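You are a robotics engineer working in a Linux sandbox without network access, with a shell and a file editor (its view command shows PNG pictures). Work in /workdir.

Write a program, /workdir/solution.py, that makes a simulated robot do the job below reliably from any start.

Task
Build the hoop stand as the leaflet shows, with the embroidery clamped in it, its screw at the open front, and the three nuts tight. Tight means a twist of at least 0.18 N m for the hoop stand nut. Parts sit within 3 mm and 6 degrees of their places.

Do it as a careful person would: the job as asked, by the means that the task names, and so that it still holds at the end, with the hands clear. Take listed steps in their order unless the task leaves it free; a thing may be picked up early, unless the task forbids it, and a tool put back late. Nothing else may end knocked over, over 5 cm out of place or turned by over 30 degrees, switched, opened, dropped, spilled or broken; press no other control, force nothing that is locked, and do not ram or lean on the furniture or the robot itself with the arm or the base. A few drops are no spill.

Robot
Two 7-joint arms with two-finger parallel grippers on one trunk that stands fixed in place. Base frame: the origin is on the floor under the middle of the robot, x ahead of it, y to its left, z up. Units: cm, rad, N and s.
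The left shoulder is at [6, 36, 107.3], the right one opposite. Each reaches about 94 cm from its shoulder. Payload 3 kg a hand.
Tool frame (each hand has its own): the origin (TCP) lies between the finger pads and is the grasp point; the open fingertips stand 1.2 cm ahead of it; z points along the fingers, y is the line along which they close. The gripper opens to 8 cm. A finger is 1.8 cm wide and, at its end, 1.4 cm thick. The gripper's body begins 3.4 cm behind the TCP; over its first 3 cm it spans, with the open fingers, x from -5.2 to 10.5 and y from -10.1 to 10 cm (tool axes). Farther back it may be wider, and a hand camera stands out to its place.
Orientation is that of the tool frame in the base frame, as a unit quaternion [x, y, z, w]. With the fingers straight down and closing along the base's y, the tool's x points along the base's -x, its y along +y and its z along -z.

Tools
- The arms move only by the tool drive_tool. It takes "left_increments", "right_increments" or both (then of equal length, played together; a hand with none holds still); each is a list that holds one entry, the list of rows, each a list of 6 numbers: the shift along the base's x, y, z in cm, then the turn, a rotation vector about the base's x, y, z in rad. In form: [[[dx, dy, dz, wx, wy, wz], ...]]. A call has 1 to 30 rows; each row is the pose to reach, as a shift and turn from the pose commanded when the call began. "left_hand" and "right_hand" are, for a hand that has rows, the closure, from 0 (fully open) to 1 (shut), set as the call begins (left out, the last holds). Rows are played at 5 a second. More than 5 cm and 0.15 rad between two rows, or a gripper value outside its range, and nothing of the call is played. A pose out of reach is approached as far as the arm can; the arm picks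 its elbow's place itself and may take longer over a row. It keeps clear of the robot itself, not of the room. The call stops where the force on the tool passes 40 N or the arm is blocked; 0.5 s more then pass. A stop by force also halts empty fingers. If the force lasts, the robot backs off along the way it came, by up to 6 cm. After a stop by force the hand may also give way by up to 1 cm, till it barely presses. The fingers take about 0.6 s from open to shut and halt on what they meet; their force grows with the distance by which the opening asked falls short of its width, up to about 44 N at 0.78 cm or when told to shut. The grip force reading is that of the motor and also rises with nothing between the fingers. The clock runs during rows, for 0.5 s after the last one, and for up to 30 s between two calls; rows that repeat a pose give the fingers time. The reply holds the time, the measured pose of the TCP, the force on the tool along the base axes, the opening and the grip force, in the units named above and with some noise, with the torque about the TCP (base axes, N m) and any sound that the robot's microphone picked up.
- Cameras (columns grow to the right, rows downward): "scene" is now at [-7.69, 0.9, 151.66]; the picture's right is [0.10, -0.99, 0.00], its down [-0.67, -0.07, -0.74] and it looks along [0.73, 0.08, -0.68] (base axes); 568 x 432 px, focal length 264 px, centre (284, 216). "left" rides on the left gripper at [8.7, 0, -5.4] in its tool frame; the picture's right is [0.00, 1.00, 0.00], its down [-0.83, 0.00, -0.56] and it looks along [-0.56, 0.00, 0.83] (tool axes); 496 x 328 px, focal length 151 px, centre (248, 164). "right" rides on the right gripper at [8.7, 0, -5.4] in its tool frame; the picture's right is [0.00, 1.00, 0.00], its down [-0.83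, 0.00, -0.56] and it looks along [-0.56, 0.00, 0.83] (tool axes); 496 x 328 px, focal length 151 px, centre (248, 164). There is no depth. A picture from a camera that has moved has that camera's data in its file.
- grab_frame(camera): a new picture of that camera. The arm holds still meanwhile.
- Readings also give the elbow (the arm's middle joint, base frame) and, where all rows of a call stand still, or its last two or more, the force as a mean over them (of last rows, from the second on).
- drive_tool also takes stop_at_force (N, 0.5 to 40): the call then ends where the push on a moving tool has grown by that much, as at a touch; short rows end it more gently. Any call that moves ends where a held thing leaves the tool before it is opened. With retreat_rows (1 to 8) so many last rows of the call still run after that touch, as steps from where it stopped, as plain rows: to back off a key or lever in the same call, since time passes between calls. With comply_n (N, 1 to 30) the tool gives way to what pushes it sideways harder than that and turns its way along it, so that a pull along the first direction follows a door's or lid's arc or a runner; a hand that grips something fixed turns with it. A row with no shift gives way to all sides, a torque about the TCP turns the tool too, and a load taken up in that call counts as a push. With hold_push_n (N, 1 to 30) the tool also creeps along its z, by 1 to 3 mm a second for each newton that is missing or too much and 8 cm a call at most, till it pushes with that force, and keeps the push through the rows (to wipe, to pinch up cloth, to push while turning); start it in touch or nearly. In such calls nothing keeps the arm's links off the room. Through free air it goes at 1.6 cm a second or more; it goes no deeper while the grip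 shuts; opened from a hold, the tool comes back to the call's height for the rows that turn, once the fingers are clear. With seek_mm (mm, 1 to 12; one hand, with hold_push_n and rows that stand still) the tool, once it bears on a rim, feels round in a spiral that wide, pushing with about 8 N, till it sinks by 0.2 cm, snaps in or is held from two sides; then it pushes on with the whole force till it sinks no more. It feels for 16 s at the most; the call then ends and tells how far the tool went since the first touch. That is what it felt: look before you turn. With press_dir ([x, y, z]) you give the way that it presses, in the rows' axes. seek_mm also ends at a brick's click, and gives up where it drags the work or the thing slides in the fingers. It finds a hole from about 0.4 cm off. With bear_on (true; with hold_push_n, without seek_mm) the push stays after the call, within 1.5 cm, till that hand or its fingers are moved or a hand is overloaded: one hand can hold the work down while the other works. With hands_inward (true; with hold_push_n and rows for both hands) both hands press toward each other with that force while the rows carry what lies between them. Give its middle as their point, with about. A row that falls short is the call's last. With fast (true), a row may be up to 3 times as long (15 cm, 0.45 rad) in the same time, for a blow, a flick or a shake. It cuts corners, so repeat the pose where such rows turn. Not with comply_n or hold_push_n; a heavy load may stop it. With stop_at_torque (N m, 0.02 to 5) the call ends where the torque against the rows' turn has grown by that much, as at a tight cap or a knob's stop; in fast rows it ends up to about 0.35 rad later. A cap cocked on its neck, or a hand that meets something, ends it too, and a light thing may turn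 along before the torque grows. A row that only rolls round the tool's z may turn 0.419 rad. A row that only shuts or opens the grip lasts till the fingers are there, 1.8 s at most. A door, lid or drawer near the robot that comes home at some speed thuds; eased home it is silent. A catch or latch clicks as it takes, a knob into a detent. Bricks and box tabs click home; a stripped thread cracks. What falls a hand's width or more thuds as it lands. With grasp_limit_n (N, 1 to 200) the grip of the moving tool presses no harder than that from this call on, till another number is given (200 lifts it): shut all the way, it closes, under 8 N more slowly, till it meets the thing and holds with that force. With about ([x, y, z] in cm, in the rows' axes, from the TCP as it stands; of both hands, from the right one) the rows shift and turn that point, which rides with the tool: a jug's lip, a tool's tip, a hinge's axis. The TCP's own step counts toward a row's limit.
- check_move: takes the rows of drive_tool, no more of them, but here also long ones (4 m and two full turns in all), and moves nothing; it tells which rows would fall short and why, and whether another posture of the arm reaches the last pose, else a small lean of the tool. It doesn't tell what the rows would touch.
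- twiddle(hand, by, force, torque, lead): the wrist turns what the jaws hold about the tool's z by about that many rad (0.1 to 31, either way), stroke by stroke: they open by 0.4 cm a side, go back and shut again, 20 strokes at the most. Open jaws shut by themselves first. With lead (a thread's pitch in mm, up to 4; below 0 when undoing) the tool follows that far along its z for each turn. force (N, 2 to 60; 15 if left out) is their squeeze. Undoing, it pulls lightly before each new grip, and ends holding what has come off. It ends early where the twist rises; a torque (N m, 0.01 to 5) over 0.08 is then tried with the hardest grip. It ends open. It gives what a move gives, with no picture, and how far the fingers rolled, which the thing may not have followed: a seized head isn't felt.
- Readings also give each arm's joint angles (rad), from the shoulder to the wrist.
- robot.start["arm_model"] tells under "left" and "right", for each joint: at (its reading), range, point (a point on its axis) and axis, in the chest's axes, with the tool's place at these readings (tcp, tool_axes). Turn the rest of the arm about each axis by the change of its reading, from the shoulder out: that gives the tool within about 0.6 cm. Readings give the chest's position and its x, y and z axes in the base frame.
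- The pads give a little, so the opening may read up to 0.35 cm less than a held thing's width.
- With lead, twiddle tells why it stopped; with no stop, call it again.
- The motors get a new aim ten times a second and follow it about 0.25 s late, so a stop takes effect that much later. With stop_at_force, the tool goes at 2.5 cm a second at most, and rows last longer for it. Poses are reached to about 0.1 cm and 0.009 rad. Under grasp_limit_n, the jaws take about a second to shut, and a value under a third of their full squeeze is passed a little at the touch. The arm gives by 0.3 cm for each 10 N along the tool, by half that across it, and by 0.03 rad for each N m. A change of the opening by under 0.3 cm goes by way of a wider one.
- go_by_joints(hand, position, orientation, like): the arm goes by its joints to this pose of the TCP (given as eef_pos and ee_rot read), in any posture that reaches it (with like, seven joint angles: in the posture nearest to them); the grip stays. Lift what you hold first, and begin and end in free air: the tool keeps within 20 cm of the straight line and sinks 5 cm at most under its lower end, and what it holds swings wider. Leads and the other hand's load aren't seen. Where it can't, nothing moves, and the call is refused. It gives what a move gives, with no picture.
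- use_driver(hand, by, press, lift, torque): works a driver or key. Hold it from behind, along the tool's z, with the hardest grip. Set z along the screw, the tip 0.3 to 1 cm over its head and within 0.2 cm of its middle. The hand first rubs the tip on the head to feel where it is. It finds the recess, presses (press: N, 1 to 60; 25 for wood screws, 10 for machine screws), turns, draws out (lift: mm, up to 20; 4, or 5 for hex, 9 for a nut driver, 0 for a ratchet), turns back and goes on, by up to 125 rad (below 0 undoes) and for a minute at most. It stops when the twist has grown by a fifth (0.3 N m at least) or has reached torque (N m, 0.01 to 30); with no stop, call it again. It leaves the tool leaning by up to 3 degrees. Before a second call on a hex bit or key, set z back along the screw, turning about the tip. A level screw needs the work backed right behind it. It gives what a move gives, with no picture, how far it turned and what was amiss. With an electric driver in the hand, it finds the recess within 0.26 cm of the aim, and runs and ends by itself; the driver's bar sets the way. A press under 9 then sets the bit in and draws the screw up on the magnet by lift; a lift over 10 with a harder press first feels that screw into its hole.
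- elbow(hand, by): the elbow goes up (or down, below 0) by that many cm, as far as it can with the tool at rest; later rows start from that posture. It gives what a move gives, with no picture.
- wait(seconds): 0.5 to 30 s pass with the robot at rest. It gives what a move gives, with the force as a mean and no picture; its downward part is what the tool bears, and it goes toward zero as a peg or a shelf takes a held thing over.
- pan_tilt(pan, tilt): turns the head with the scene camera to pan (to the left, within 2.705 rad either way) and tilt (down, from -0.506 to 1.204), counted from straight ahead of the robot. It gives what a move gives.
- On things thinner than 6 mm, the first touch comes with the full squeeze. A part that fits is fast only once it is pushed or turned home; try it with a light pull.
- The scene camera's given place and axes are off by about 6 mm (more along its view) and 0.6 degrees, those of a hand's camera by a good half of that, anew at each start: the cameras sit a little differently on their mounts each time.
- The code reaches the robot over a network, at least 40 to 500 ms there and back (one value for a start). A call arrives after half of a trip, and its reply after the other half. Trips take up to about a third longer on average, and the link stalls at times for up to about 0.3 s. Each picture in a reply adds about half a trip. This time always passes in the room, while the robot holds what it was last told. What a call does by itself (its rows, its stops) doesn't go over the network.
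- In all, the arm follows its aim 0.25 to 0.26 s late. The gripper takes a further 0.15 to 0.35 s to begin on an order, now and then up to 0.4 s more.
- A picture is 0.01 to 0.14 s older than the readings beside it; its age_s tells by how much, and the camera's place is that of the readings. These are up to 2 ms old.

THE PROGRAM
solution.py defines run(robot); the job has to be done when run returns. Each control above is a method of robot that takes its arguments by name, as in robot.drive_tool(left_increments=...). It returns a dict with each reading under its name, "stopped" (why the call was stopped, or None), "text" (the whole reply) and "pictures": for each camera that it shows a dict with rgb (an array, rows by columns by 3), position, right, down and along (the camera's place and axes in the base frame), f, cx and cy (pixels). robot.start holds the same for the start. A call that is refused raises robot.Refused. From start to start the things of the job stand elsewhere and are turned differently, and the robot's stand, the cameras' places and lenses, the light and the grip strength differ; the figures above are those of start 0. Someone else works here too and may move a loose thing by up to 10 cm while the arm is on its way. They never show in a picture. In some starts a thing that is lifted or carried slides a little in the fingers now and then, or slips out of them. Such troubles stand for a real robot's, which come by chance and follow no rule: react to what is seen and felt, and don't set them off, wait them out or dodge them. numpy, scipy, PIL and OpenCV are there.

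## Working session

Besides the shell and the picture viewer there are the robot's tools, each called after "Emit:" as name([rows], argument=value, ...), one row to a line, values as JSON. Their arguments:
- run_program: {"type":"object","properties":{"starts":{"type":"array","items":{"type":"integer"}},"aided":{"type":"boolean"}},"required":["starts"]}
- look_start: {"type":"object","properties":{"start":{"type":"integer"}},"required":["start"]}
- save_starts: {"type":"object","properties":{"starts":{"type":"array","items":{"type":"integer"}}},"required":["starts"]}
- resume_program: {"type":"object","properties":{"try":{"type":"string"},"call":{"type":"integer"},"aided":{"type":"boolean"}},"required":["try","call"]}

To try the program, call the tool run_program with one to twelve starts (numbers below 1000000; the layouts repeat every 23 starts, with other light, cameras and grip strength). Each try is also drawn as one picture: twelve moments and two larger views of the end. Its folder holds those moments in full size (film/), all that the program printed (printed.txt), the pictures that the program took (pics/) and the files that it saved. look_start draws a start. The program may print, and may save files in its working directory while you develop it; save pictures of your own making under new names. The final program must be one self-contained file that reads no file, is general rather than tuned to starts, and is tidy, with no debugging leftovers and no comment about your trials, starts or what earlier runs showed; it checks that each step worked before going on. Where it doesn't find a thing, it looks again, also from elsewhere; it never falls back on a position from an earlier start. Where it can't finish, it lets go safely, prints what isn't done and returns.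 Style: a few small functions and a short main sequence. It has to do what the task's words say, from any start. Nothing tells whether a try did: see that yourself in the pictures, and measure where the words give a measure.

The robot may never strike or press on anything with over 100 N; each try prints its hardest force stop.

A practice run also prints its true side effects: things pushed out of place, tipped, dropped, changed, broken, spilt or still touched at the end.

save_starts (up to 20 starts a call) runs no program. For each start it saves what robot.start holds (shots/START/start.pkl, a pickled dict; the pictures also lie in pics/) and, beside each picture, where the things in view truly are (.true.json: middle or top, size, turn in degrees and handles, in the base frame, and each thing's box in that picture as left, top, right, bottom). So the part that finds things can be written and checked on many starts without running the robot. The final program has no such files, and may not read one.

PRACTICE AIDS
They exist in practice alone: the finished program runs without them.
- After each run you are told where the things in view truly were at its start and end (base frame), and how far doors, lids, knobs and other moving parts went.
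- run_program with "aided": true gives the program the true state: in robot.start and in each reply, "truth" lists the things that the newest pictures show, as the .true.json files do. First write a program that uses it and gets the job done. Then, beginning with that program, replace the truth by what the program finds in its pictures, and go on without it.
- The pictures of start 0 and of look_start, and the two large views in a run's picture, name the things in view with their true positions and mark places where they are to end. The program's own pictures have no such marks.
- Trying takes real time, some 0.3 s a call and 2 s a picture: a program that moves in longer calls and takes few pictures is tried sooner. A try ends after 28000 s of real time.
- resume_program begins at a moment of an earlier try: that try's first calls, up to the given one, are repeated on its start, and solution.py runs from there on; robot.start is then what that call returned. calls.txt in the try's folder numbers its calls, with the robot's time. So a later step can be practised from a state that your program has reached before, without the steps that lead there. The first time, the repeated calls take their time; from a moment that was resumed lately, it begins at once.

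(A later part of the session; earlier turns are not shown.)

```bash
cd /workdir; ls; ls runs | tail -15; cat lg.sh; wc -l src/*
```

```text
build.sh
cal0.py
dev_log.py
dev_rec.py
dv.py
e.py
ed.py
ex11.py
ins.py
lg.sh
lib0.py
meas.py
mkres.py
mos.py
old
pics
rec.py
runs
shots
show.py
sl.py
solution.py
src
start0
t1.py
t10.py
t11.py
t12.py
t13.py
t14.py
t15.py
t16.py
t2.py
t3.py
t4.py
t5.py
t6.py
t7.py
t8.py
t9.py
tab.py
top.py
x1.py
029_start35
029_start37
029_start44
030_start49
030_start50
030_start52
030_start54
030_start55
030_start57
030_start59
030_start60
030_start61
030_start62
030_start64
030_start66
#!/bin/bash
# lg.sh run start [from to]: compact log
f=runs/$(printf %03d $1)_start$2/log.txt
python3 - $f ${3:-0} ${4:-99999} <<'P'
import sys,re
L=open(sys.argv[1]).read().split('\n'); a,b=int(sys.argv[2]),int(sys.argv[3]); n=0
sv={l[:4] for l in L if ' things ' in l}
for l in L:
    if l[:4].strip().isdigit(): n=int(l[:4])
    if not a<=n<=b or ' guess ' in l or ' end ' in l: continue
    if l[:4] in sv and ' track ' in l: continue
    if ' things ' in l: l=l[:28]
    print(l[:175].replace('-0.00','0').replace('0.00','0').replace(' 0.',' .').replace('-0.','-.').replace('(0.','(.').replace('[0.','[.').replace('  ',' '))
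P
  227 src/a_model.py
  126 src/b_arm.py
  129 src/c_view.py
  263 src/d_find.py
  251 src/e_plan.py
  518 src/f_job.py
 1514 total
```

```bash
cd /workdir; cat src/f_job.py
```

```text
# ---------------------------------------------------------------- the job

# Where the hands look at the board from: ahead of its middle, out to their side, yaw outwards, tilt.
LOOKOUTS = [(-12, 33, 0, -0.2), (-6, 22, 1.2, 0.1), (-8, 8, -0.3, 0), (-6, 20, -1.7, 0),
            (-1, 8, -3.1, -0.5), (-1, 30, -2.9, -0.4), (-10, 24, -2.6, -0.2)]

# Where a part is tried till it goes in: evenly spread, ever farther out.
PROBES = [pose(yaw=2.4 * k) @ pose(0.08 * np.sqrt(k), yaw=-2.4 * k) for k in (0, 2, 3, 4, 0, *range(5, 36))]


def run_down(arm, nut, start, angle):
    """A quick stroke on a loose nut. Tells whether the nut has met its disc."""
    nut.twist = SNUG if arm.move(screwed(start, angle), stop_at_torque=SNUG) else 0.0
    nut.slot = raised(nut.slot, max(-LEAD * angle, NUT_HOME - nut.slot[2, 3]))
    DBG('stroke', arm, angle, nut.twist)
    return nut.twist > 0


def draw_tight(arm, nut, start, angle):
    """A stroke in small steps, pressing a little so that the base stays put. Tells whether the nut is tight."""
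    turned, firm_steps = 0.0, 0
    while turned < angle - 0.05 and arm.width > NUT.width - 0.3:
        turned = min(turned + np.clip(AMPLE - arm.twist, 0.05, 0.2), angle)
        arm.move(raised(screwed(start, turned), -0.12), turn=0.05)
        felt = arm.steady_twist() if arm.twist > TIGHT - 0.02 else 0.0
        nut.twist, firm_steps = max(nut.twist, felt), firm_steps + (felt > TIGHT)
        DBG('stroke', arm, turned, 0)
        if felt > AMPLE or firm_steps > 4:
            return True
    return False


class Bench:
    """Knows where things are and takes the hands safely among them."""

    def __init__(self, robot):
        self.robot = robot
        self.arms = [Arm(robot, "left"), Arm(robot, "right")]
        self.things = []    # all that is known and in no hand, the board first
        self.base = None

    def loose(self, *kinds):
        return [thing for thing in self.things if thing.kind in kinds and thing.slot is None]

    def built(self, *kinds):
        return [thing for thing in self.things if thing.kind in kinds and thing.slot is not None]

    def open_steps(self):
        return [(kind, slot) for kind, slot in STEPS
                if not any(distance(part.slot, slot) < 1 for part in self.built(kind))]

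    def carrier(self):
        """The arm that has a part in its fingers, if there is one."""
        for arm in self.arms:
            if arm.load and not -0.45 < arm.width - arm.load.kind.width < 0.5:
                arm.load = None
        return next((arm for arm in self.arms if arm.load), None)

    def check_grip(self, arm):
        if arm.load and self.carrier() is not arm:
            raise Setback("a part has slipped out of the fingers")

    def follow_base(self):
        for part in self.built(*KINDS):
            part.pose = self.base.pose @ part.slot

    def go(self, arm, goal, opening=None):
        """Takes the hand to the goal through free air."""
        load = moved(arm.hold, hull(arm.load.kind)) if arm.load else None
        for start in (arm.aim, raised(arm.aim, 2), raised(arm.aim, 5)):
            way = route(arm, start, goal, self.things, arm.width if opening is None else opening, load)
            if way:
                stopped = arm.move(start, *way, step=2.0 if arm.load else 3.0, opening=opening)
                self.check_grip(arm)
                arm.raise_elbow()
                if not stopped and distance(arm.pose, goal) < 1:
                    return
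                break
        arm.shunned.append(goal)
        raise Setback(f"the {arm.name} hand did not get through")

    def travel(self, arm, goal, opening=None):
        """Like go, after sending the other hand to its rest."""
        other, = without(self.arms, arm)
        if distance(other.pose, other.rest) > 3:
            self.go(other, other.rest)
        if opening or not is_near(arm.aim, goal):
            self.go(arm, goal, opening)

    def look_round(self, arm):
        views = []
        for x, y, yaw, tilt in LOOKOUTS:
            lookout = self.things[0].pose @ tool(x, y * arm.side, 20, yaw * arm.side, tilt)
            while arm.posture(lookout)[0] < 1.5 and lookout[0, 3] > 60:
                lookout = pose(-1) @ lookout
            with contextlib.suppress(Setback):
                self.travel(arm, lookout, 8)
            views.append(arm.look())
        if self.base is None:
            arm.mount = calibrate(views, self.things[0].pose)
        return views

    def survey(self):
        """Looks at the board from all sides and finds the base and every loose part."""
        if self.base is None:
            for arm in self.arms:
                arm.move(raised(arm.pose, max(0, 102 - arm.pose[2, 3])), arm.rest, opening=8)
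            self.things = [find_board([arm.look() for arm in self.arms])]
        views = [view for arm in self.arms for view in self.look_round(arm)]
        if self.base is None:
            self.things = [find_board(views)]
        self.find_base(views)
        known = [self.things[0], self.base] + self.built(*KINDS)
        due = [(kind, slot) for kind, slot in self.open_steps() if kind is self.open_steps()[0][0]]
        for kind in KINDS[1:]:
            count, hints = kind.count - len(self.built(kind)), [part.pose for part in self.loose(kind)]
            goals = [self.base.pose @ slot for same, slot in due if same is kind]
            hints += [hint for goal in goals if any(distance(goal, last) < 3 for last in hints)
                      for hint in askew(kind, goal)] or goals
            known += find(kind, count, views, known, hints) if count else []
        self.things = known
        for step in due:
            self.adopt(*step)
        DBG('things', self)

    def find_base(self, views):
        """Finds the base, by the hoop on it if that hides too much of it."""
        board, riders = self.things[:1], self.built(*KINDS)
        bases = find(BASE, 1, views, board, [part.pose for part in self.loose(BASE)], riders)
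        for part in [] if bases else self.built(HOOP):
            hints = [hoop.pose @ inv(part.slot) for hoop in find(HOOP, 1, views, board, [])]
            bases = find(BASE, 1, views, board, [pose(*hint[:2, 3], FELT, heading(hint[:3, 0])) for hint in hints], riders)
        if not bases:
            raise Setback("the base is not in sight")
        self.base = bases[0]
        self.follow_base()

    def adopt(self, kind, slot):
        """Counts a loose part as built in if it sits in this place."""
        goal = self.base.pose @ slot
        for part in self.loose(kind):
            turn = heading(part.pose[:3, 0]) - heading(goal[:3, 0])
            twisted = kind.folds and abs(wrapped(turn, 2 * np.pi / kind.folds)) > 0.08
            if distance(part.pose, goal) < 0.4 and part.pose[2, 2] > 0.995 and not twisted:
                part.slot = slot @ pose(yaw=turn * (kind.folds > 1))

    def look(self, arm):
        """A new view, in which nothing may be missing."""
        view = arm.look()
        for part in self.things[1:]:
            if is_gone(part, view):
                raise Setback(f"the {part.kind.name} is not where it was")
        return view

    def sees_base(self, arm):
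        things = self.things + ([Thing(arm.load.kind, arm.pose @ arm.hold)] if arm.load else [])
        seen = track(self.base, [self.look(arm)], things, search=0.6, needed=0.5)
        self.follow_base()
        return seen

    def sees_stand(self, arm):
        """Whether the stand is still there. Once its top hides the base, this does not correct its pose."""
        if not self.built(RING):
            return self.sees_base(arm)
        view = self.look(arm)
        return any(track(replace(part), [view], without(self.things, part), needed=0.3)
                   for part in [self.base] + self.built(HOOP))

    def check_stand(self, arm):
        """Corrects the stand's pose from a view from in front of it."""
        x, y = self.base.pose[:2, 3]
        self.travel(arm, tool(x - 15, y + 6 * arm.side, 102 if arm.load else 98))
        if not self.sees_base(arm):
            raise Setback("the stand is not where it was")

    def check_seat(self, arm, part):
        """Sees that a part is in its place on the stand."""
        seen = track(part, [arm.look()], self.things, needed=0.65 if part.kind in (LEG, DISC, NUT) else 0.5)
        DBG('placed', part, self.base.pose @ part.slot, self)
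        if not seen or distance(part.pose, self.base.pose @ part.slot) > 0.7:
            part.slot = None
            raise Setback(f"the {part.kind.name} is not in its place")


class Hands(Bench):
    """Takes, carries and sets down parts."""

    def close_in(self, arm, kind, target):
        """Lowers the open hand onto a part and grips it. Returns the target in the hand's frame."""
        if arm.move(raised(target, 2.2), step=1.0) or arm.meets_something(raised(target, 0.3)):
            arm.move(raised(arm.pose, 3))
            raise Setback(f"the hand met something over the {kind.name}")
        return self.pinch(arm, kind, target)

    def pinch(self, arm, kind, target):
        arm.move(target, step=0.15, stop_at_force=6)
        error = inv(arm.pose) @ target
        arm.grip(0)
        if not -0.45 < arm.width - kind.width < 0.3:
            self.let_go(arm, kind)
            raise Setback(f"the fingers missed the {kind.name}")
        return pose(error[0, 3], 0, error[2, 3], pitch=error[0, 2])

    def let_go(self, arm, kind):
        arm.grip(max(opening_for(kind), arm.width + 1))
        arm.move(raised(arm.aim, 2.2), ready(arm.aim), step=1.0)

    def take(self, part, arm, where, grasp):
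        kind, part.pose = part.kind, where
        self.travel(arm, ready(grasp_at(kind, where, grasp)), opening_for(kind))
        if not track(part, [self.look(arm)], self.things) or distance(part.pose, where) > 0.7:
            raise Setback(f"the {kind.name} is not where it was")
        target = grasp_at(kind, part.pose, grasp)
        arm.hold = self.close_in(arm, kind, target) @ inv(target) @ part.pose
        arm.load = part
        self.things.remove(part)
        DBG('held', arm, 'gripped')
        threaded = kind.entry if kind.homes or part.pose[2, 3] > FELT + 1.8 else 0
        if threaded and kind.offset:    # it would jam if it were lifted askew
            arm.move(pose(*part.pose[:3, 3] + UP, heading(part.pose[:3, 0])) @ inv(arm.hold), step=0.3, turn=0.03)
        arm.move(raised(arm.aim, 2.2 + threaded), raised(ready(arm.aim), threaded), step=0.7)
        DBG('held', arm, 'lifted')
        self.check_grip(arm)

    def check_hold(self, arm):
        """Sees how a long or wide part sits in the fingers now. Of a small one they hide too much."""
        view = self.look(arm)
        if arm.load.kind in (PIN, LEG, RING, HOOP):
            arm.hold = seen_hold(arm, view, self.things)

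    def lower(self, arm, target, height=-0.6, force=6):
        """Lowers the hand to this height over the target or till it touches. Tells the height that it got to."""
        arm.move(raised(target, height), step=0.15, stop_at_force=force)
        self.check_grip(arm)
        DBG('down', arm, target @ arm.hold, self)
        return arm.pose[2, 3] - target[2, 3]

    def start_nut(self, arm, goal):
        """Presses a nut onto its stud. The thread has taken it where it sinks deeper than beside the middle."""
        target, heights = goal @ inv(arm.hold), []
        for spot in [target @ pose(y=0.45)] + [probe @ target for probe in PROBES[::2]]:
            arm.move(raised(spot, 0.8), step=0.5)
            heights.append(self.lower(arm, spot))
            if heights[-1] < max(min(heights[0], 0.8), 0.13) - 0.07 and len(heights) > 1:
                return
            arm.move(raised(arm.aim, 0.6), step=0.5)
        arm.move(hover(NUT, target), step=0.5)
        raise Setback("the nut does not go onto its stud")

    def slides_in(self, arm, target):
        """Lowers the load into its place as far as it goes. Tells whether it has gone in."""
        kind, axis = arm.load.kind, arm.hold[:3, 2]
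        if kind.offset:     # a wide part that is held up on one side tips in the fingers
            height = self.lower(arm, target, kind.entry - 0.9)
            self.check_hold(arm)
            if height > kind.entry - 0.6 or norm(arm.hold[:3, 2] - axis) > 0.035:
                return False
        height, last = kind.entry, np.inf
        while kind.drop + 0.3 < height < last - 0.2:
            height, last = self.lower(arm, target, kind.drop or -0.6), height
        return height < kind.entry - 0.6

    def insert(self, arm, goal):
        """Feels for the hole round the goal and slides the load in."""
        kind = arm.load.kind
        for count, probe in enumerate(PROBES):
            over = hover(kind, probe @ goal) if count < 3 else raised(probe @ goal, kind.entry + 0.5)
            arm.move(over @ inv(arm.hold), step=0.5)
            DBG('over', arm, goal, self)
            if self.slides_in(arm, probe @ goal @ inv(arm.hold)):
                return
            early = (arm.pose @ arm.hold)[2, 3] - goal[2, 3] - kind.entry
            arm.move(over @ inv(arm.hold), step=0.5)
            if kind.offset:
                self.check_hold(arm)
            elif early > 0.3:   # the part has slid down in the fingers
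                arm.hold = arm.hold @ pose(z=-early)
        arm.move(hover(kind, goal @ inv(arm.hold)), step=0.5)
        raise Setback(f"the {kind.name} does not go into its place")

    def release(self, arm, goal):
        part, where = arm.load, arm.pose @ arm.hold
        part.pose, arm.load = pose(*where[:2, 3] - goal[:2, 3]) @ goal, None
        self.things.append(part)
        self.let_go(arm, part.kind)
        return part

    def set_down(self, arm, spot, into_hole):
        goal = plan_put(arm, spot, self.things)
        self.travel(arm, hover(arm.load.kind, goal @ inv(arm.hold)))
        self.check_hold(arm)
        if into_hole and not lies(spot):
            self.insert(arm, goal)
        else:
            self.lower(arm, goal @ inv(arm.hold), force=3)
        self.release(arm, goal)

    def empty_hands(self):
        """Sets a part that is still held back where it was taken from, or else on the felt."""
        arm = self.carrier()
        for spot in [arm.load.pose] + free_spots(arm.load, arm.pose, self.things) if arm else []:
            try:
                return self.set_down(arm, spot, spot is arm.load.pose and bool(arm.load.kind.homes))
            except Setback:
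                if not self.carrier():
                    return None
        if arm:
            raise Setback(f"the {arm.load.kind.name} cannot be set down")

    def build_in(self, arm, slot):
        """Sets the load into its place on the base and checks that it sits there."""
        kind, goal = arm.load.kind, plan_put(arm, self.base.pose @ slot, self.things)
        slot = inv(self.base.pose) @ goal
        self.travel(arm, hover(kind, goal @ inv(arm.hold)))
        if not self.sees_stand(arm):
            self.check_stand(arm)
        self.travel(arm, hover(kind, self.base.pose @ slot @ inv(arm.hold)))
        self.check_hold(arm)
        (self.start_nut if kind is NUT else self.insert)(arm, self.base.pose @ slot)
        part = self.release(arm, self.base.pose @ slot)
        part.slot = slot
        self.check_seat(arm, part)
        if self.built(RING):
            self.check_stand(arm)

    def park(self, part, goal, suits):
        """Moves a part to a place to wait that suits: a free hole for a pin or leg, else the felt."""
        if plan_grasp(self.arms, part, self.things)[0] == -np.inf:
            return False
        spots = [self.base.pose @ slot for kind, slot in self.open_steps() if kind is part.kind and kind.homes]
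        if part.kind in KINDS and not part.kind.homes:
            spots += free_spots(part, goal, self.things)
        if lies(part.pose):
            spots += free_spots(part, goal, self.things, lying=True)
        for least, spot in itertools.product((1.4, 0), spots):
            plan = plan_move(self.arms, part, spot, self.things, least)
            if plan and suits(Thing(part.kind, spot)):
                self.take(part, *plan)
                self.set_down(plan[0], spot, bool(part.kind.homes))
                return True
        return False

    def slide_base(self, shift, grips):
        """Slides the base between both hands."""
        for arm in self.arms:
            self.go(arm, arm.rest, 0)
        for arm, grip in zip(self.arms, grips):
            self.go(arm, raised(self.base.pose @ grip, 7))
        for arm, grip in zip(self.arms, grips):
            if not self.sees_base(arm):
                raise Setback("the base is not where it was")
            if arm.meets_something(raised(self.base.pose @ grip, 3)) or arm.meets_something(self.base.pose @ grip):
                arm.move(raised(arm.pose, 4))
                raise Setback("the hand met something beside the base")
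        left, right = self.arms
        between = left.pose[:3, 3] - right.pose[:3, 3]
        slack = 0.7 * between / norm(between)   # the right hand takes this up as the hands close in
        steps = pose(*(np.clip(np.linspace(-0.3, 1.2, 30), 0, 1)[:, None] * (shift - slack)).T)
        reply = self.robot.drive_tool(**left.rows(steps @ left.pose), **right.rows(steps @ right.pose),
                                      hands_inward=True, hold_push_n=12, about=(between / 2).tolist())
        self.base.pose = pose(*shift) @ self.base.pose
        self.follow_base()
        for arm in self.arms:
            arm.read(reply)
            arm.aim = arm.pose
            away = pose(*slack * arm.side) @ arm.pose
            arm.move(away, raised(away, 9), step=1.0)
        if not track(self.base, [arm.look() for arm in self.arms], self.things, search=2.0):
            raise Setback("the base did not come along")
        self.follow_base()


class Job(Hands):
    """The leaflet's steps."""

    def draw_base_near(self, holes):
        """Brings these holes of the base within easy reach, after clearing its way."""
        small = (PURPLE, BLUE, NUT)
        choices = [(0, ()), (0.7, small), (8, (*small, RING, HOOP))]    # the bother of clearing these kinds away
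        for _ in range(7):
            farthest = remoteness(self.arms, moved(self.base.pose, np.array([(*at, 0) for at in holes]))).max()
            if farthest < (90.5 if self.built(LEG) else 86):
                return
            plans = [plan_slide(self.arms, self.base, holes, without(self.things, *self.loose(*kinds)))
                     for _, kinds in choices]
            best = np.argmin([plan[0] + bother for plan, (bother, _) in zip(plans, choices)])
            (_, shift, hands, swept), (_, kinds) = plans[best], choices[best]
            DBG('slide', np.array([plan[0] for plan in plans]), shift)
            if shift is None:
                return
            if not kinds:
                return self.slide_base(shift, inv(self.base.pose) @ hands)
            part = min(self.loose(*kinds), key=lambda part: gap(swept, [part]).min())
            if not self.park(part, self.base.pose, lambda there: gap(swept, [there]).min() > 1.5):
                del choices[best]

    def clear_front(self):
        """Moves the discs and nuts that the stand will keep the hands from once it is up."""
        top = [Thing(kind, self.base.pose @ slot) for kind, slot in STEPS if kind in (LEG, RING, HOOP)]
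        for part in self.loose(DISC, NUT):
            def in_the_open(there):
                return plan_move(self.arms, there, raised(there.pose, 15), without(self.things, part) + top, 1.45)

            if not in_the_open(part):
                self.park(part, part.pose, lambda there: distance(there.pose, top[-1].pose) > 21 and in_the_open(there))

    def fetch(self, kind, goal):
        """Takes a loose part so that it can go to the goal, by way of another place where that is needed."""
        for fallen, least in itertools.product((True, False), (0.9, 0.9, 0.0, 0.0)):
            parts = [part for part in self.loose(kind) if lies(part.pose) == fallen]
            parts.sort(key=lambda part: distance(part.pose, goal))
            for part in parts:
                plan = plan_move(self.arms, part, goal, self.things, least)
                if plan:
                    self.take(part, *plan)
                    return plan[0]
            any(self.bring_nearer(part, goal, least + 0.1) for part in parts)
        raise Setback(f"no {kind.name} is in sight and within reach")

    def bring_nearer(self, part, goal, least):
        """Moves a part to where it can be taken to the goal from. Tells whether there was a way."""
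        kind, others = part.kind, without(self.things, part)
        try:
            for part.kind in [kind] + (other_handles(kind) if lies(part.pose) else []):
                if self.park(part, goal, lambda there: plan_move(self.arms, Thing(kind, there.pose), goal, others, least)):
                    return True
        finally:
            part.kind = part.kind if self.carrier() else kind
        return False

    def add_next_part(self):
        kind = self.open_steps()[0][0]
        if not self.carrier():
            self.draw_base_near(PIN_HOLES if kind in (PIN, PURPLE, BLUE) else MORTISES)
            if kind in (LEG, RING):
                self.clear_front()
        slot = max((slot for same, slot in self.open_steps() if same is kind),
                   key=lambda slot: remoteness(self.arms[kind is PIN:], (self.base.pose @ slot)[:3, 3]))
        DBG('step', kind, slot, self)
        self.build_in(self.carrier() or self.fetch(kind, self.base.pose @ slot), slot)

    def centre_hoop(self):
        """Sees whether the hoop lies true in the ring, and shifts it by its rim if not."""
        hoop, = self.built(HOOP)
        rating, arm, grasp = plan_grasp(self.arms, hoop, self.things)
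        for _ in range(3 if rating > -np.inf else 0):
            self.check_stand(arm)
            track(hoop, [arm.look()], self.things)
            DBG('placed', hoop, self.base.pose @ hoop.slot, self)
            goal = self.base.pose @ hoop.slot
            if is_near(hoop.pose, goal, 0.15):
                return
            self.travel(arm, ready(hoop.pose @ grasp), opening_for(HOOP))
            self.close_in(arm, HOOP, hoop.pose @ grasp)
            arm.move(goal @ grasp, step=0.1, stop_at_force=6)
            self.let_go(arm, HOOP)

    def screw(self, nut, stroke, total):
        """Turns a nut clockwise by at most this angle, with a new grip for each stroke, till a stroke is the last."""
        arm, grasp, angle = plan_strokes(self.arms, nut, self.things)
        DBG('strokes', arm.name, arm.coordinates(pose(*nut.pose[:3, 3]) @ grasp), angle)
        self.check_stand(arm)
        self.travel(arm, ready(pose(*nut.pose[:3, 3]) @ grasp), opening_for(NUT))
        self.look(arm)
        for count in range(int(total / angle) + 1):
            start = pose(*(self.base.pose @ nut.slot)[:3, 3]) @ grasp
            if count:
                arm.grip(opening_for(NUT))
                arm.move(start, turn=0.3, fast=True)
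            (self.pinch if count else self.close_in)(arm, NUT, start)
            if stroke(arm, nut, start, angle):
                return self.let_go(arm, NUT)
        self.let_go(arm, NUT)
        nut.twist = 0.0
        raise Setback("a nut does not get tight")

    def clamp_hoop(self):
        """Runs all nuts down on the centred hoop, draws them tight, and then goes over them once more."""
        nuts = self.built(NUT)
        DBG('step', HOOP, np.eye(4), self)
        if not any(nut.twist for nut in nuts):
            self.centre_hoop()
        for nut in nuts:
            if not nut.twist:
                self.screw(nut, run_down, total=55)
        DBG('step', NUT, np.eye(4), self)
        for nut in nuts[::-1] * 2:
            self.screw(nut, draw_tight, total=2.5)

    def finish(self):
        """Sets down what is still held, takes the hands away and tells what is not done."""
        for step in [self.empty_hands] + [functools.partial(self.go, arm, arm.rest) for arm in self.arms]:
            try:
                step()
            except (Setback, self.robot.Refused) as setback:
                print("At the end:", setback)
        undone = [f"a {kind.name} is not built in" for kind, _ in self.open_steps()]
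        undone += ["a nut is not tight" for nut in self.built(NUT) if nut.twist < TIGHT]
        print("Not done: " + "; ".join(undone) if undone else "The hoop stand is built and its nuts are tight.")
        DBG('end', self)


def run(robot):
    job, stuck = Job(robot), []
    while len(stuck) < 20 and stuck.count(len(job.open_steps())) < 5:
        try:
            job.empty_hands()
            job.survey()
            while job.open_steps():
                job.add_next_part()
            job.clamp_hoop()
            break
        except (Setback, robot.Refused) as setback:
            print("Looking again:", setback)
            stuck.append(len(job.open_steps()))
    job.finish()
```

```bash
cd /workdir; cat src/a_model.py src/b_arm.py
```

```text
"""Builds the hoop stand in the leaflet's order: pins, reels, legs, seat ring, hoop, discs, nuts.

Lengths are in cm and angles in rad. A pose is a 4 x 4 matrix in the robot's base frame.
"""
import contextlib
import functools
import itertools
from dataclasses import dataclass, replace

import cv2
import numpy as np
from numpy.linalg import inv, norm
from scipy.optimize import least_squares
from scipy.spatial.transform import Rotation

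TABLE, FELT, PEG = 74.0, 75.0, 75.6    # heights that parts rest at
UP = np.array([0.0, 0.0, 1.0])


class Setback(Exception):
    """A step went wrong in a way that a new look and another try may mend."""


# ---------------------------------------------------------------- geometry

def pose(x=0.0, y=0.0, z=0.0, yaw=0.0, pitch=0.0, roll=0.0):
    """One pose, or an array of poses where the arguments are arrays."""
    values = np.stack(np.broadcast_arrays(x, y, z, yaw, pitch, roll), -1).astype(float)
    flat = values.reshape(-1, 6)
    poses = np.tile(np.eye(4), (len(flat), 1, 1))
    poses[:, :3, :3] = Rotation.from_euler("ZYX", flat[:, 3:]).as_matrix()
    poses[:, :3, 3] = flat[:, :3]
    return poses.reshape(values.shape[:-1] + (4, 4))


def moved(poses, points):
    return points @ np.swapaxes(poses[..., :3, :3], -1, -2) + poses[..., None, :3, 3]


def raised(poses, height):
    return pose(z=height) @ poses


def distance(a, b):
    return norm(a[..., :3, 3] - b[..., :3, 3], axis=-1)


def is_near(a, b, shift=0.4, turn=0.04):
    return (distance(a, b) < shift) & (np.abs(a - b)[..., :3, :3].max((-1, -2)) < turn)


def heading(vectors):
    return np.arctan2(vectors[..., 1], vectors[..., 0])


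def wrapped(angle, period=2 * np.pi):
    return (angle + period / 2) % period - period / 2


@dataclass(frozen=True)
class Prism:
    """An upright prism: a rectangle (half sizes) grown by a radius, perhaps with a round bore."""
    radius: float
    bottom: float
    top: float
    at: tuple = (0.0, 0.0)
    half: tuple = (0.0, 0.0)
    bore: float = 0.0

    def gap(self, points):
        """About the distance of the points from the prism; negative inside it."""
        x, y = (np.abs(points[..., k] - self.at[k]) - self.half[k] for k in (0, 1))
        out = np.hypot(np.maximum(x, 0), np.maximum(y, 0)) + np.minimum(np.maximum(x, y), 0)
        side = np.maximum(out - self.radius, self.bore - out) if self.bore else out - self.radius
        return np.maximum(side, np.maximum(self.bottom - points[..., 2], points[..., 2] - self.top))

    def rim(self, spacing, inner=False):
        """Points round the prism at height 0, with the normals of its wall there."""
        radius = self.bore if inner else self.radius
        points, normals = [], []
        for k, signs in enumerate([(1, 1), (-1, 1), (-1, -1), (1, -1)]):
            corner = np.multiply(self.half, signs)
            count = int(radius * np.pi / 2 / spacing) + (1 if any(self.half) else 3)
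            angles = list((k + (np.arange(count) + 0.5) / count) * np.pi / 2)
            centres = [corner] * count
            count = int(np.ceil(2 * self.half[k % 2] / spacing))
            angles += [(k + 1) * np.pi / 2] * count
            centres += [corner * (1 - (2 * n + 1) / count * np.eye(2)[k % 2]) for n in range(count)]
            normals += [(np.cos(a), np.sin(a), 0) for a in angles]
            points += [(*(centre + self.at), 0) for centre in centres]
        normals = np.array(normals)
        return points + radius * normals, -normals if inner else normals


def round_about(radius, centre=(0.0, 0.0), first=0.0):
    angles = first + np.radians([0, 120, 240])
    return [(centre[0] + radius * np.cos(a), centre[1] + radius * np.sin(a)) for a in angles]


# ---------------------------------------------------------------- the kit

@dataclass(frozen=True, eq=False)
class Kind:
    """A kind of part. Its frame lies in the middle of its foot, with z along its axis."""
    name: str
    count: int
    body: tuple
    holes: tuple = ()
    colours: tuple = ()     # the first is the one that it is sought by
    level: float = 0.0      # the height of the section that it is sought by
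    signs: tuple = ()       # colours, weights and prisms that it is sought by instead
    folds: int = 0          # its symmetry about z; 0 if it is round
    width: float = 0.0      # where it is gripped
    offset: float = 0.0     # of the grip from the axis
    tips: float = 0.0       # height of the fingertips over its foot
    entry: float = 0.0      # how far it slides down into its place
    drop: float = 0.0       # the last piece of that way, which it falls by itself
    rolls: bool = False     # it may lie on its side
    homes: tuple = ()       # where the board's racks hold it

    @property
    def height(self):
        return max(prism.top for prism in self.body)

    @property
    def radius(self):
        return max(norm(prism.at) + norm(prism.half) + prism.radius for prism in self.body)


RING_CENTRE = (-2.07, 0.0)
MORTISES = round_about(8.8, RING_CENTRE)
PIN_HOLES = [(6.7, 9.0), (6.7, -9.0)]
REEL = dict(body=(Prism(1.38, 0, 0.2), Prism(1.31, 0.2, 3.6), Prism(1.38, 3.6, 3.8)),
            holes=(Prism(0.37, 0, 3.8),), level=1.5, width=2.6, tips=1.2, entry=4.7, rolls=True)

PLATE = (Prism(1.31, 0.25, 2, half=(7.6, 9.7)),)
SOCKETS = (*(Prism(0.04, 0.5, 2, at, (0.68, 0.68)) for at in MORTISES),
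           *(Prism(0.32, 0.5, 2, at) for at in PIN_HOLES))
SEAT, BOSSES = (Prism(7.98, 0, 1, bore=6.3),), tuple(Prism(1, 0, 2.35, at) for at in round_about(8.8))
RIM, CLOTH = Prism(7.6, 0, 1.4, bore=6.85), Prism(6.85, 0, 0.1)
SCREW = Prism(0.25, 0.5, 1.0, (-8.4, -0.6), (0, 1.35))

BASE = Kind("base", 1, PLATE, SOCKETS, ("pale wood", "walnut"), level=1.95, folds=1,
            signs=(("pale wood", 1, PLATE), ("pale wood", -0.5, SOCKETS)))
PIN = Kind("pin", 2, (Prism(0.29, 0.1, 6.05), Prism(0.1, 0, 6.2)), (), ("brass", "glare"),
           level=4.0, width=0.6, tips=3.7, entry=1.5, rolls=True, homes=((-10.5, -19.2), (-10.5, -23.2)))
PURPLE = Kind("purple reel", 1, colours=("purple", "white"), **REEL)
BLUE = Kind("blue reel", 1, colours=("blue", "white"), **REEL)
LEG = Kind("leg", 3, (Prism(0.05, 0, 1.3, half=(0.63, 0.63)), Prism(0.1, 1.3, 9.3, half=(0.9, 0.9)),
                      Prism(0.25, 9.3, 13.25)), (), ("walnut", "steel"),
           level=6.0, folds=4, width=0.5, tips=9.7, entry=1.3, rolls=True,
           homes=((-10.5, 23.5), (-10.5, 28.5), (-10.5, 33.5)))
RING = Kind("seat ring", 1, SEAT + BOSSES, tuple(Prism(0.37, 0, 2.35, boss.at) for boss in BOSSES), ("wood",),
            level=0.95, signs=(("pale wood", 0.5, SEAT), ("wood", 0.5, SEAT), ("wood", 0.5, BOSSES)),
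            folds=3, width=1.7, offset=7.15, tips=0.15, entry=3.95)
HOOP = Kind("hoop", 1, (RIM, CLOTH, SCREW), (), ("wood", "steel"),
            level=0.6, signs=(("white", 1, (Prism(6.85, 0, 1),)), ("steel", 0.5, (SCREW,))),
            folds=1, width=0.75, offset=7.22, tips=0.4, entry=1.4)
DISC = Kind("disc", 3, (Prism(1.77, 0.06, 0.88),), (Prism(0.35, 0, 0.88),), ("walnut",),
            level=0.85, width=3.6, tips=-0.15, entry=1.6, drop=0.4)
NUT = Kind("nut", 3, (Prism(0.7, 0, 0.4), Prism(1.27, 0.4, 1.36)), (Prism(0.28, 0, 1.36),), ("brass", "glare"),
           level=1.0, width=2.6, tips=0.3, entry=0.15)

KINDS = [BASE, HOOP, RING, LEG, PURPLE, BLUE, PIN, DISC, NUT]
STEPS = [*((PIN, pose(*at, 0.5)) for at in PIN_HOLES),
         (PURPLE, pose(*PIN_HOLES[0], 2.0)), (BLUE, pose(*PIN_HOLES[1], 2.0)),
         *((LEG, pose(*at, 0.7)) for at in MORTISES),
         (RING, pose(*RING_CENTRE, 10.0)), (HOOP, pose(*RING_CENTRE, 10.97)),
         *((DISC, pose(*at, 12.35)) for at in MORTISES),
         *((NUT, pose(*at, 13.8)) for at in MORTISES)]
NUT_HOME, LEAD = 13.22, 0.1 / (2 * np.pi)   # a tight nut's height on the base, and its way down for each rad
SNUG, TIGHT, AMPLE = 0.08, 0.2, 0.25        # twists on a nut, N m

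# The felt board with all that stands fixed on and round it.
BOARD = Kind("board", 1, (
    Prism(0, -9, -1, half=(60, 90)),                                            # table
    Prism(0, -1, 0, half=(16.5, 39.0)),                                         # felt and rim
    Prism(0, 0, 1.4, (-10.5, 28.5), (1.8, 7.0)),                                # rack of the legs
    Prism(0, 0, 1.4, (-10.5, -21.2), (1.2, 3.0)),                               # rack of the pins
    *(Prism(1.0, 0, 1.2, (-10.5, y)) for y in (3.6, 10.2, 16.8)),               # pegs of the discs
    *(Prism(1.3, 0, 0.8, at) for at in round_about(7.05, (4.4, 25.5), np.pi)),  # rests of the ring
    *(Prism(0, -1, top, (27.2 + back, 7.9), (10, 22.5))
      for back, top in ((0, 5), (2, 10), (4, 15), (6, 20), (8, 26))),           # leaflet
    Prism(0, -9, 90, (0, 70), (90, 10))))                                       # wall

# Sections of a finger: place along the tool's z, half width, inner and outer face from the opening.
FINGER = [(1.2, 0.9, 0.0, 1.4), (-0.8, 0.9, 0.0, 1.5), (-3.4, 1.1, 1.0, 3.0)]


@dataclass(eq=False)
class Thing:
    kind: Kind
    pose: np.ndarray
    slot: np.ndarray = None     # its pose on the base, once it is built in
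    twist: float = 0.0          # N m that a nut has been drawn to


def without(things, *left_out):
    return [thing for thing in things if thing not in left_out]


def gap(points, things, far=3.0):
    """The distance of each point from the nearest of the things, if that is less than far."""
    flat = points.reshape(-1, 3).astype(np.float32)
    least = np.full(len(flat), far, np.float32)
    for thing in things:
        local = moved(inv(thing.pose).astype(np.float32), flat)
        for prism in thing.kind.body:
            near = np.flatnonzero((local[:, 2] < prism.top + far)
                                  & (np.abs(local[:, 1] - prism.at[1]) < prism.half[1] + prism.radius + far))
            least[near] = np.minimum(least[near], prism.gap(local[near]))
    return least.reshape(points.shape[:-1])


@functools.cache
def hull(kind):
    """Points all over the surface of a kind of part."""
    return np.concatenate([prism.rim(1.2)[0] + UP * z for prism in kind.body
                           for z in np.linspace(prism.bottom, prism.top, int((prism.top - prism.bottom) / 1.2) + 2)])


def lies(where):
    return abs(where[2, 2]) < 0.6


def middle(thing):
    return moved(thing.pose, UP[None] * thing.kind.height / 2)[0]


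# ---------------------------------------------------------------- arms

DOWN = np.diag([-1.0, 1.0, -1.0, 1.0])


def tool(x, y, z, yaw=0.0, tilt=0.0):
    """A pose of the tool with the fingers down, leaning away from the camera by tilt."""
    return pose(x, y, z, yaw, -np.asarray(tilt)) @ DOWN


class Arm:
    def __init__(self, robot, name):
        self.robot, self.name = robot, name
        self.side = 1 if name == "left" else -1
        self.shoulder = np.array([6.0, 36.0 * self.side, 107.3])
        self.rest = tool(54, 36 * self.side, 104)
        self.mount = np.eye(4)
        self.shunned = []               # poses that the arm did not get to
        self.load = self.hold = None    # what the fingers hold, and its pose in the tool's frame
        self.read(robot.wait(seconds=0.5))
        self.aim = self.pose            # the pose that the robot was last told

    def read(self, reply):
        self.pose = pose(*reply[self.name + "_eef_pos"])
        self.pose[:3, :3] = Rotation.from_quat(reply[self.name + "_ee_rot"]).as_matrix()
        self.width = reply[self.name + "_width"]
        self.force = np.array(reply[self.name + "_ft_force"])
        self.twist = reply[self.name + "_wrist_torque"][2]
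        self.elbow = np.array(reply[self.name + "_elbow"])
        return reply["stopped"]

    def coordinates(self, poses):
        """Position, yaw, pitch and roll, with the yaw counted as the wrist can turn to it."""
        turns = (poses @ DOWN)[..., :3, :3]
        angles = Rotation.from_matrix(turns.reshape(-1, 3, 3)).as_euler("ZYX").reshape(turns.shape[:-1])
        middle = heading(poses[..., :3, 3] - self.shoulder) - self.side * np.pi / 4
        angles[..., 0] = middle + wrapped(angles[..., 0] - middle)
        return np.concatenate([poses[..., :3, 3], angles], -1)

    def turn(self, poses):
        """How far the wrist is turned from the middle of its range."""
        bearing = heading(poses[..., :3, 3] - self.shoulder)
        return wrapped(heading(poses[..., :3, 1]) - np.pi / 2 - bearing + self.side * np.pi / 4)

    def between(self, corners, step, turn):
        """The poses along a path, at most a step and a turn apart, without its first corner."""
        poses = []
        for a, b in itertools.pairwise(self.coordinates(np.array(corners))):
            count = int(max(norm((b - a)[:3]) / step, norm((b - a)[3:]) / turn)) + 1
            poses.extend(pose(*np.linspace(a, b, count + 1)[1:].T) @ DOWN)
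        return poses

    def rows(self, poses):
        poses = np.array(poses)
        turns = Rotation.from_matrix(poses[:, :3, :3] @ self.aim[:3, :3].T).as_rotvec()
        return {self.name + "_increments": [np.c_[poses[:, :3, 3] - self.aim[:3, 3], turns].tolist()]}

    def drive(self, poses, opening=None, **options):
        if opening is not None:
            options[self.name + "_hand"] = float(np.clip(1 - opening / 8, 0, 1))
        stopped = self.read(self.robot.drive_tool(**self.rows(poses), **options))
        told = poses[-1]
        if stopped:     # the aim stays on the line of the rows, as far along as the tool got
            way, short = (told - self.aim)[:3, 3], (told - self.pose)[:3, 3]
            told = pose(*short - way * (way @ short) / (way @ way + 1e-6)) @ self.pose
        self.aim = 0.6 * told + 0.4 * self.pose if is_near(told, self.pose) else self.pose
        return stopped

    def move(self, *corners, step=3.0, turn=0.14, **options):
        """Goes along the corners and comes to rest. Tells why it was stopped, if it was."""
        poses = self.between([self.aim] + [c for c in corners for _ in range(2)], step, turn)
        for part in np.array_split(np.array(poses), len(poses) // 24 + 1):
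            lead_in = self.between([self.aim, part[0]], step + 0.5, turn + 0.005)
            stopped = self.drive([*lead_in, *part[1:], part[-1]][:30], **options)
            if stopped or distance(self.pose, part[-1]) > 2:
                return stopped or "out of reach"
        return None

    def meets_something(self, goal):
        """Goes gently to the goal. Tells whether a touch stopped it, and did so again on a second try."""
        return all(self.move(goal, step=0.5, stop_at_force=6) for _ in range(2))

    def grip(self, opening):
        self.drive([self.aim] * 4, opening)

    def raise_elbow(self):
        """Brings the elbow back up if it has swung out to the side."""
        wrist, elbow = self.posture(self.pose)[1][1] - self.shoulder, self.elbow - self.shoulder
        if abs(np.cross(wrist, elbow)[2]) > 6 * norm(wrist[:2]):
            with contextlib.suppress(self.robot.Refused):
                self.read(self.robot.elbow(hand=self.name, by=15))
            DBG('elbow', self.name, (elbow + self.shoulder).round(), self.elbow.round())

    def steady_twist(self):
        """The twist on the hand about the upright, as the mean of several readings."""
        felt = []
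        for _ in range(4):
            self.read(self.robot.wait(seconds=0.5))
            felt.append(self.twist)
        DBG('feel', felt)
        return np.mean(felt)

    def look(self):
        picture = self.robot.grab_frame(camera=self.name)["pictures"][self.name]
        return View(picture, self.pose, self.width, self.mount)

    def posture(self, poses):
        """For poses of the tool: how much reach is to spare (cm), and points in the wrist and forearm."""
        along = poses[..., :3, 2]
        flange = poses[..., :3, 3] - 20.7 * along
        out = flange - self.shoulder
        out = out - along * (out * along).sum(-1, keepdims=True)
        out /= norm(out, axis=-1, keepdims=True)
        wrist = flange - 8.8 * out
        span = wrist - self.shoulder
        length, bearing = norm(span, axis=-1), heading(span)
        dip = np.arccos(np.minimum((length ** 2 + 477) / (78.6 * length), 1)) - np.arcsin(span[..., 2] / length) + 0.21
        ahead = np.stack([np.cos(bearing), np.sin(bearing), 0 * bearing], -1)
        bend = np.pi / 2 - dip - np.arctan2((along * ahead).sum(-1), -along[..., 2])
        turn = np.abs(self.turn(poses))
        spare = np.min([71.3 - length, length - 33, 10 * (bend + 0.35 - 0.1 * self.side), 10 * (2.75 - turn)], 0)
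        forearm = ahead * np.cos(dip)[..., None] - UP * np.sin(dip)[..., None]
        across = np.cross(along, out)
        return spare, np.stack([flange, wrist, wrist + 7 * across, wrist - 7 * across, wrist - 9 * forearm], -2)
```

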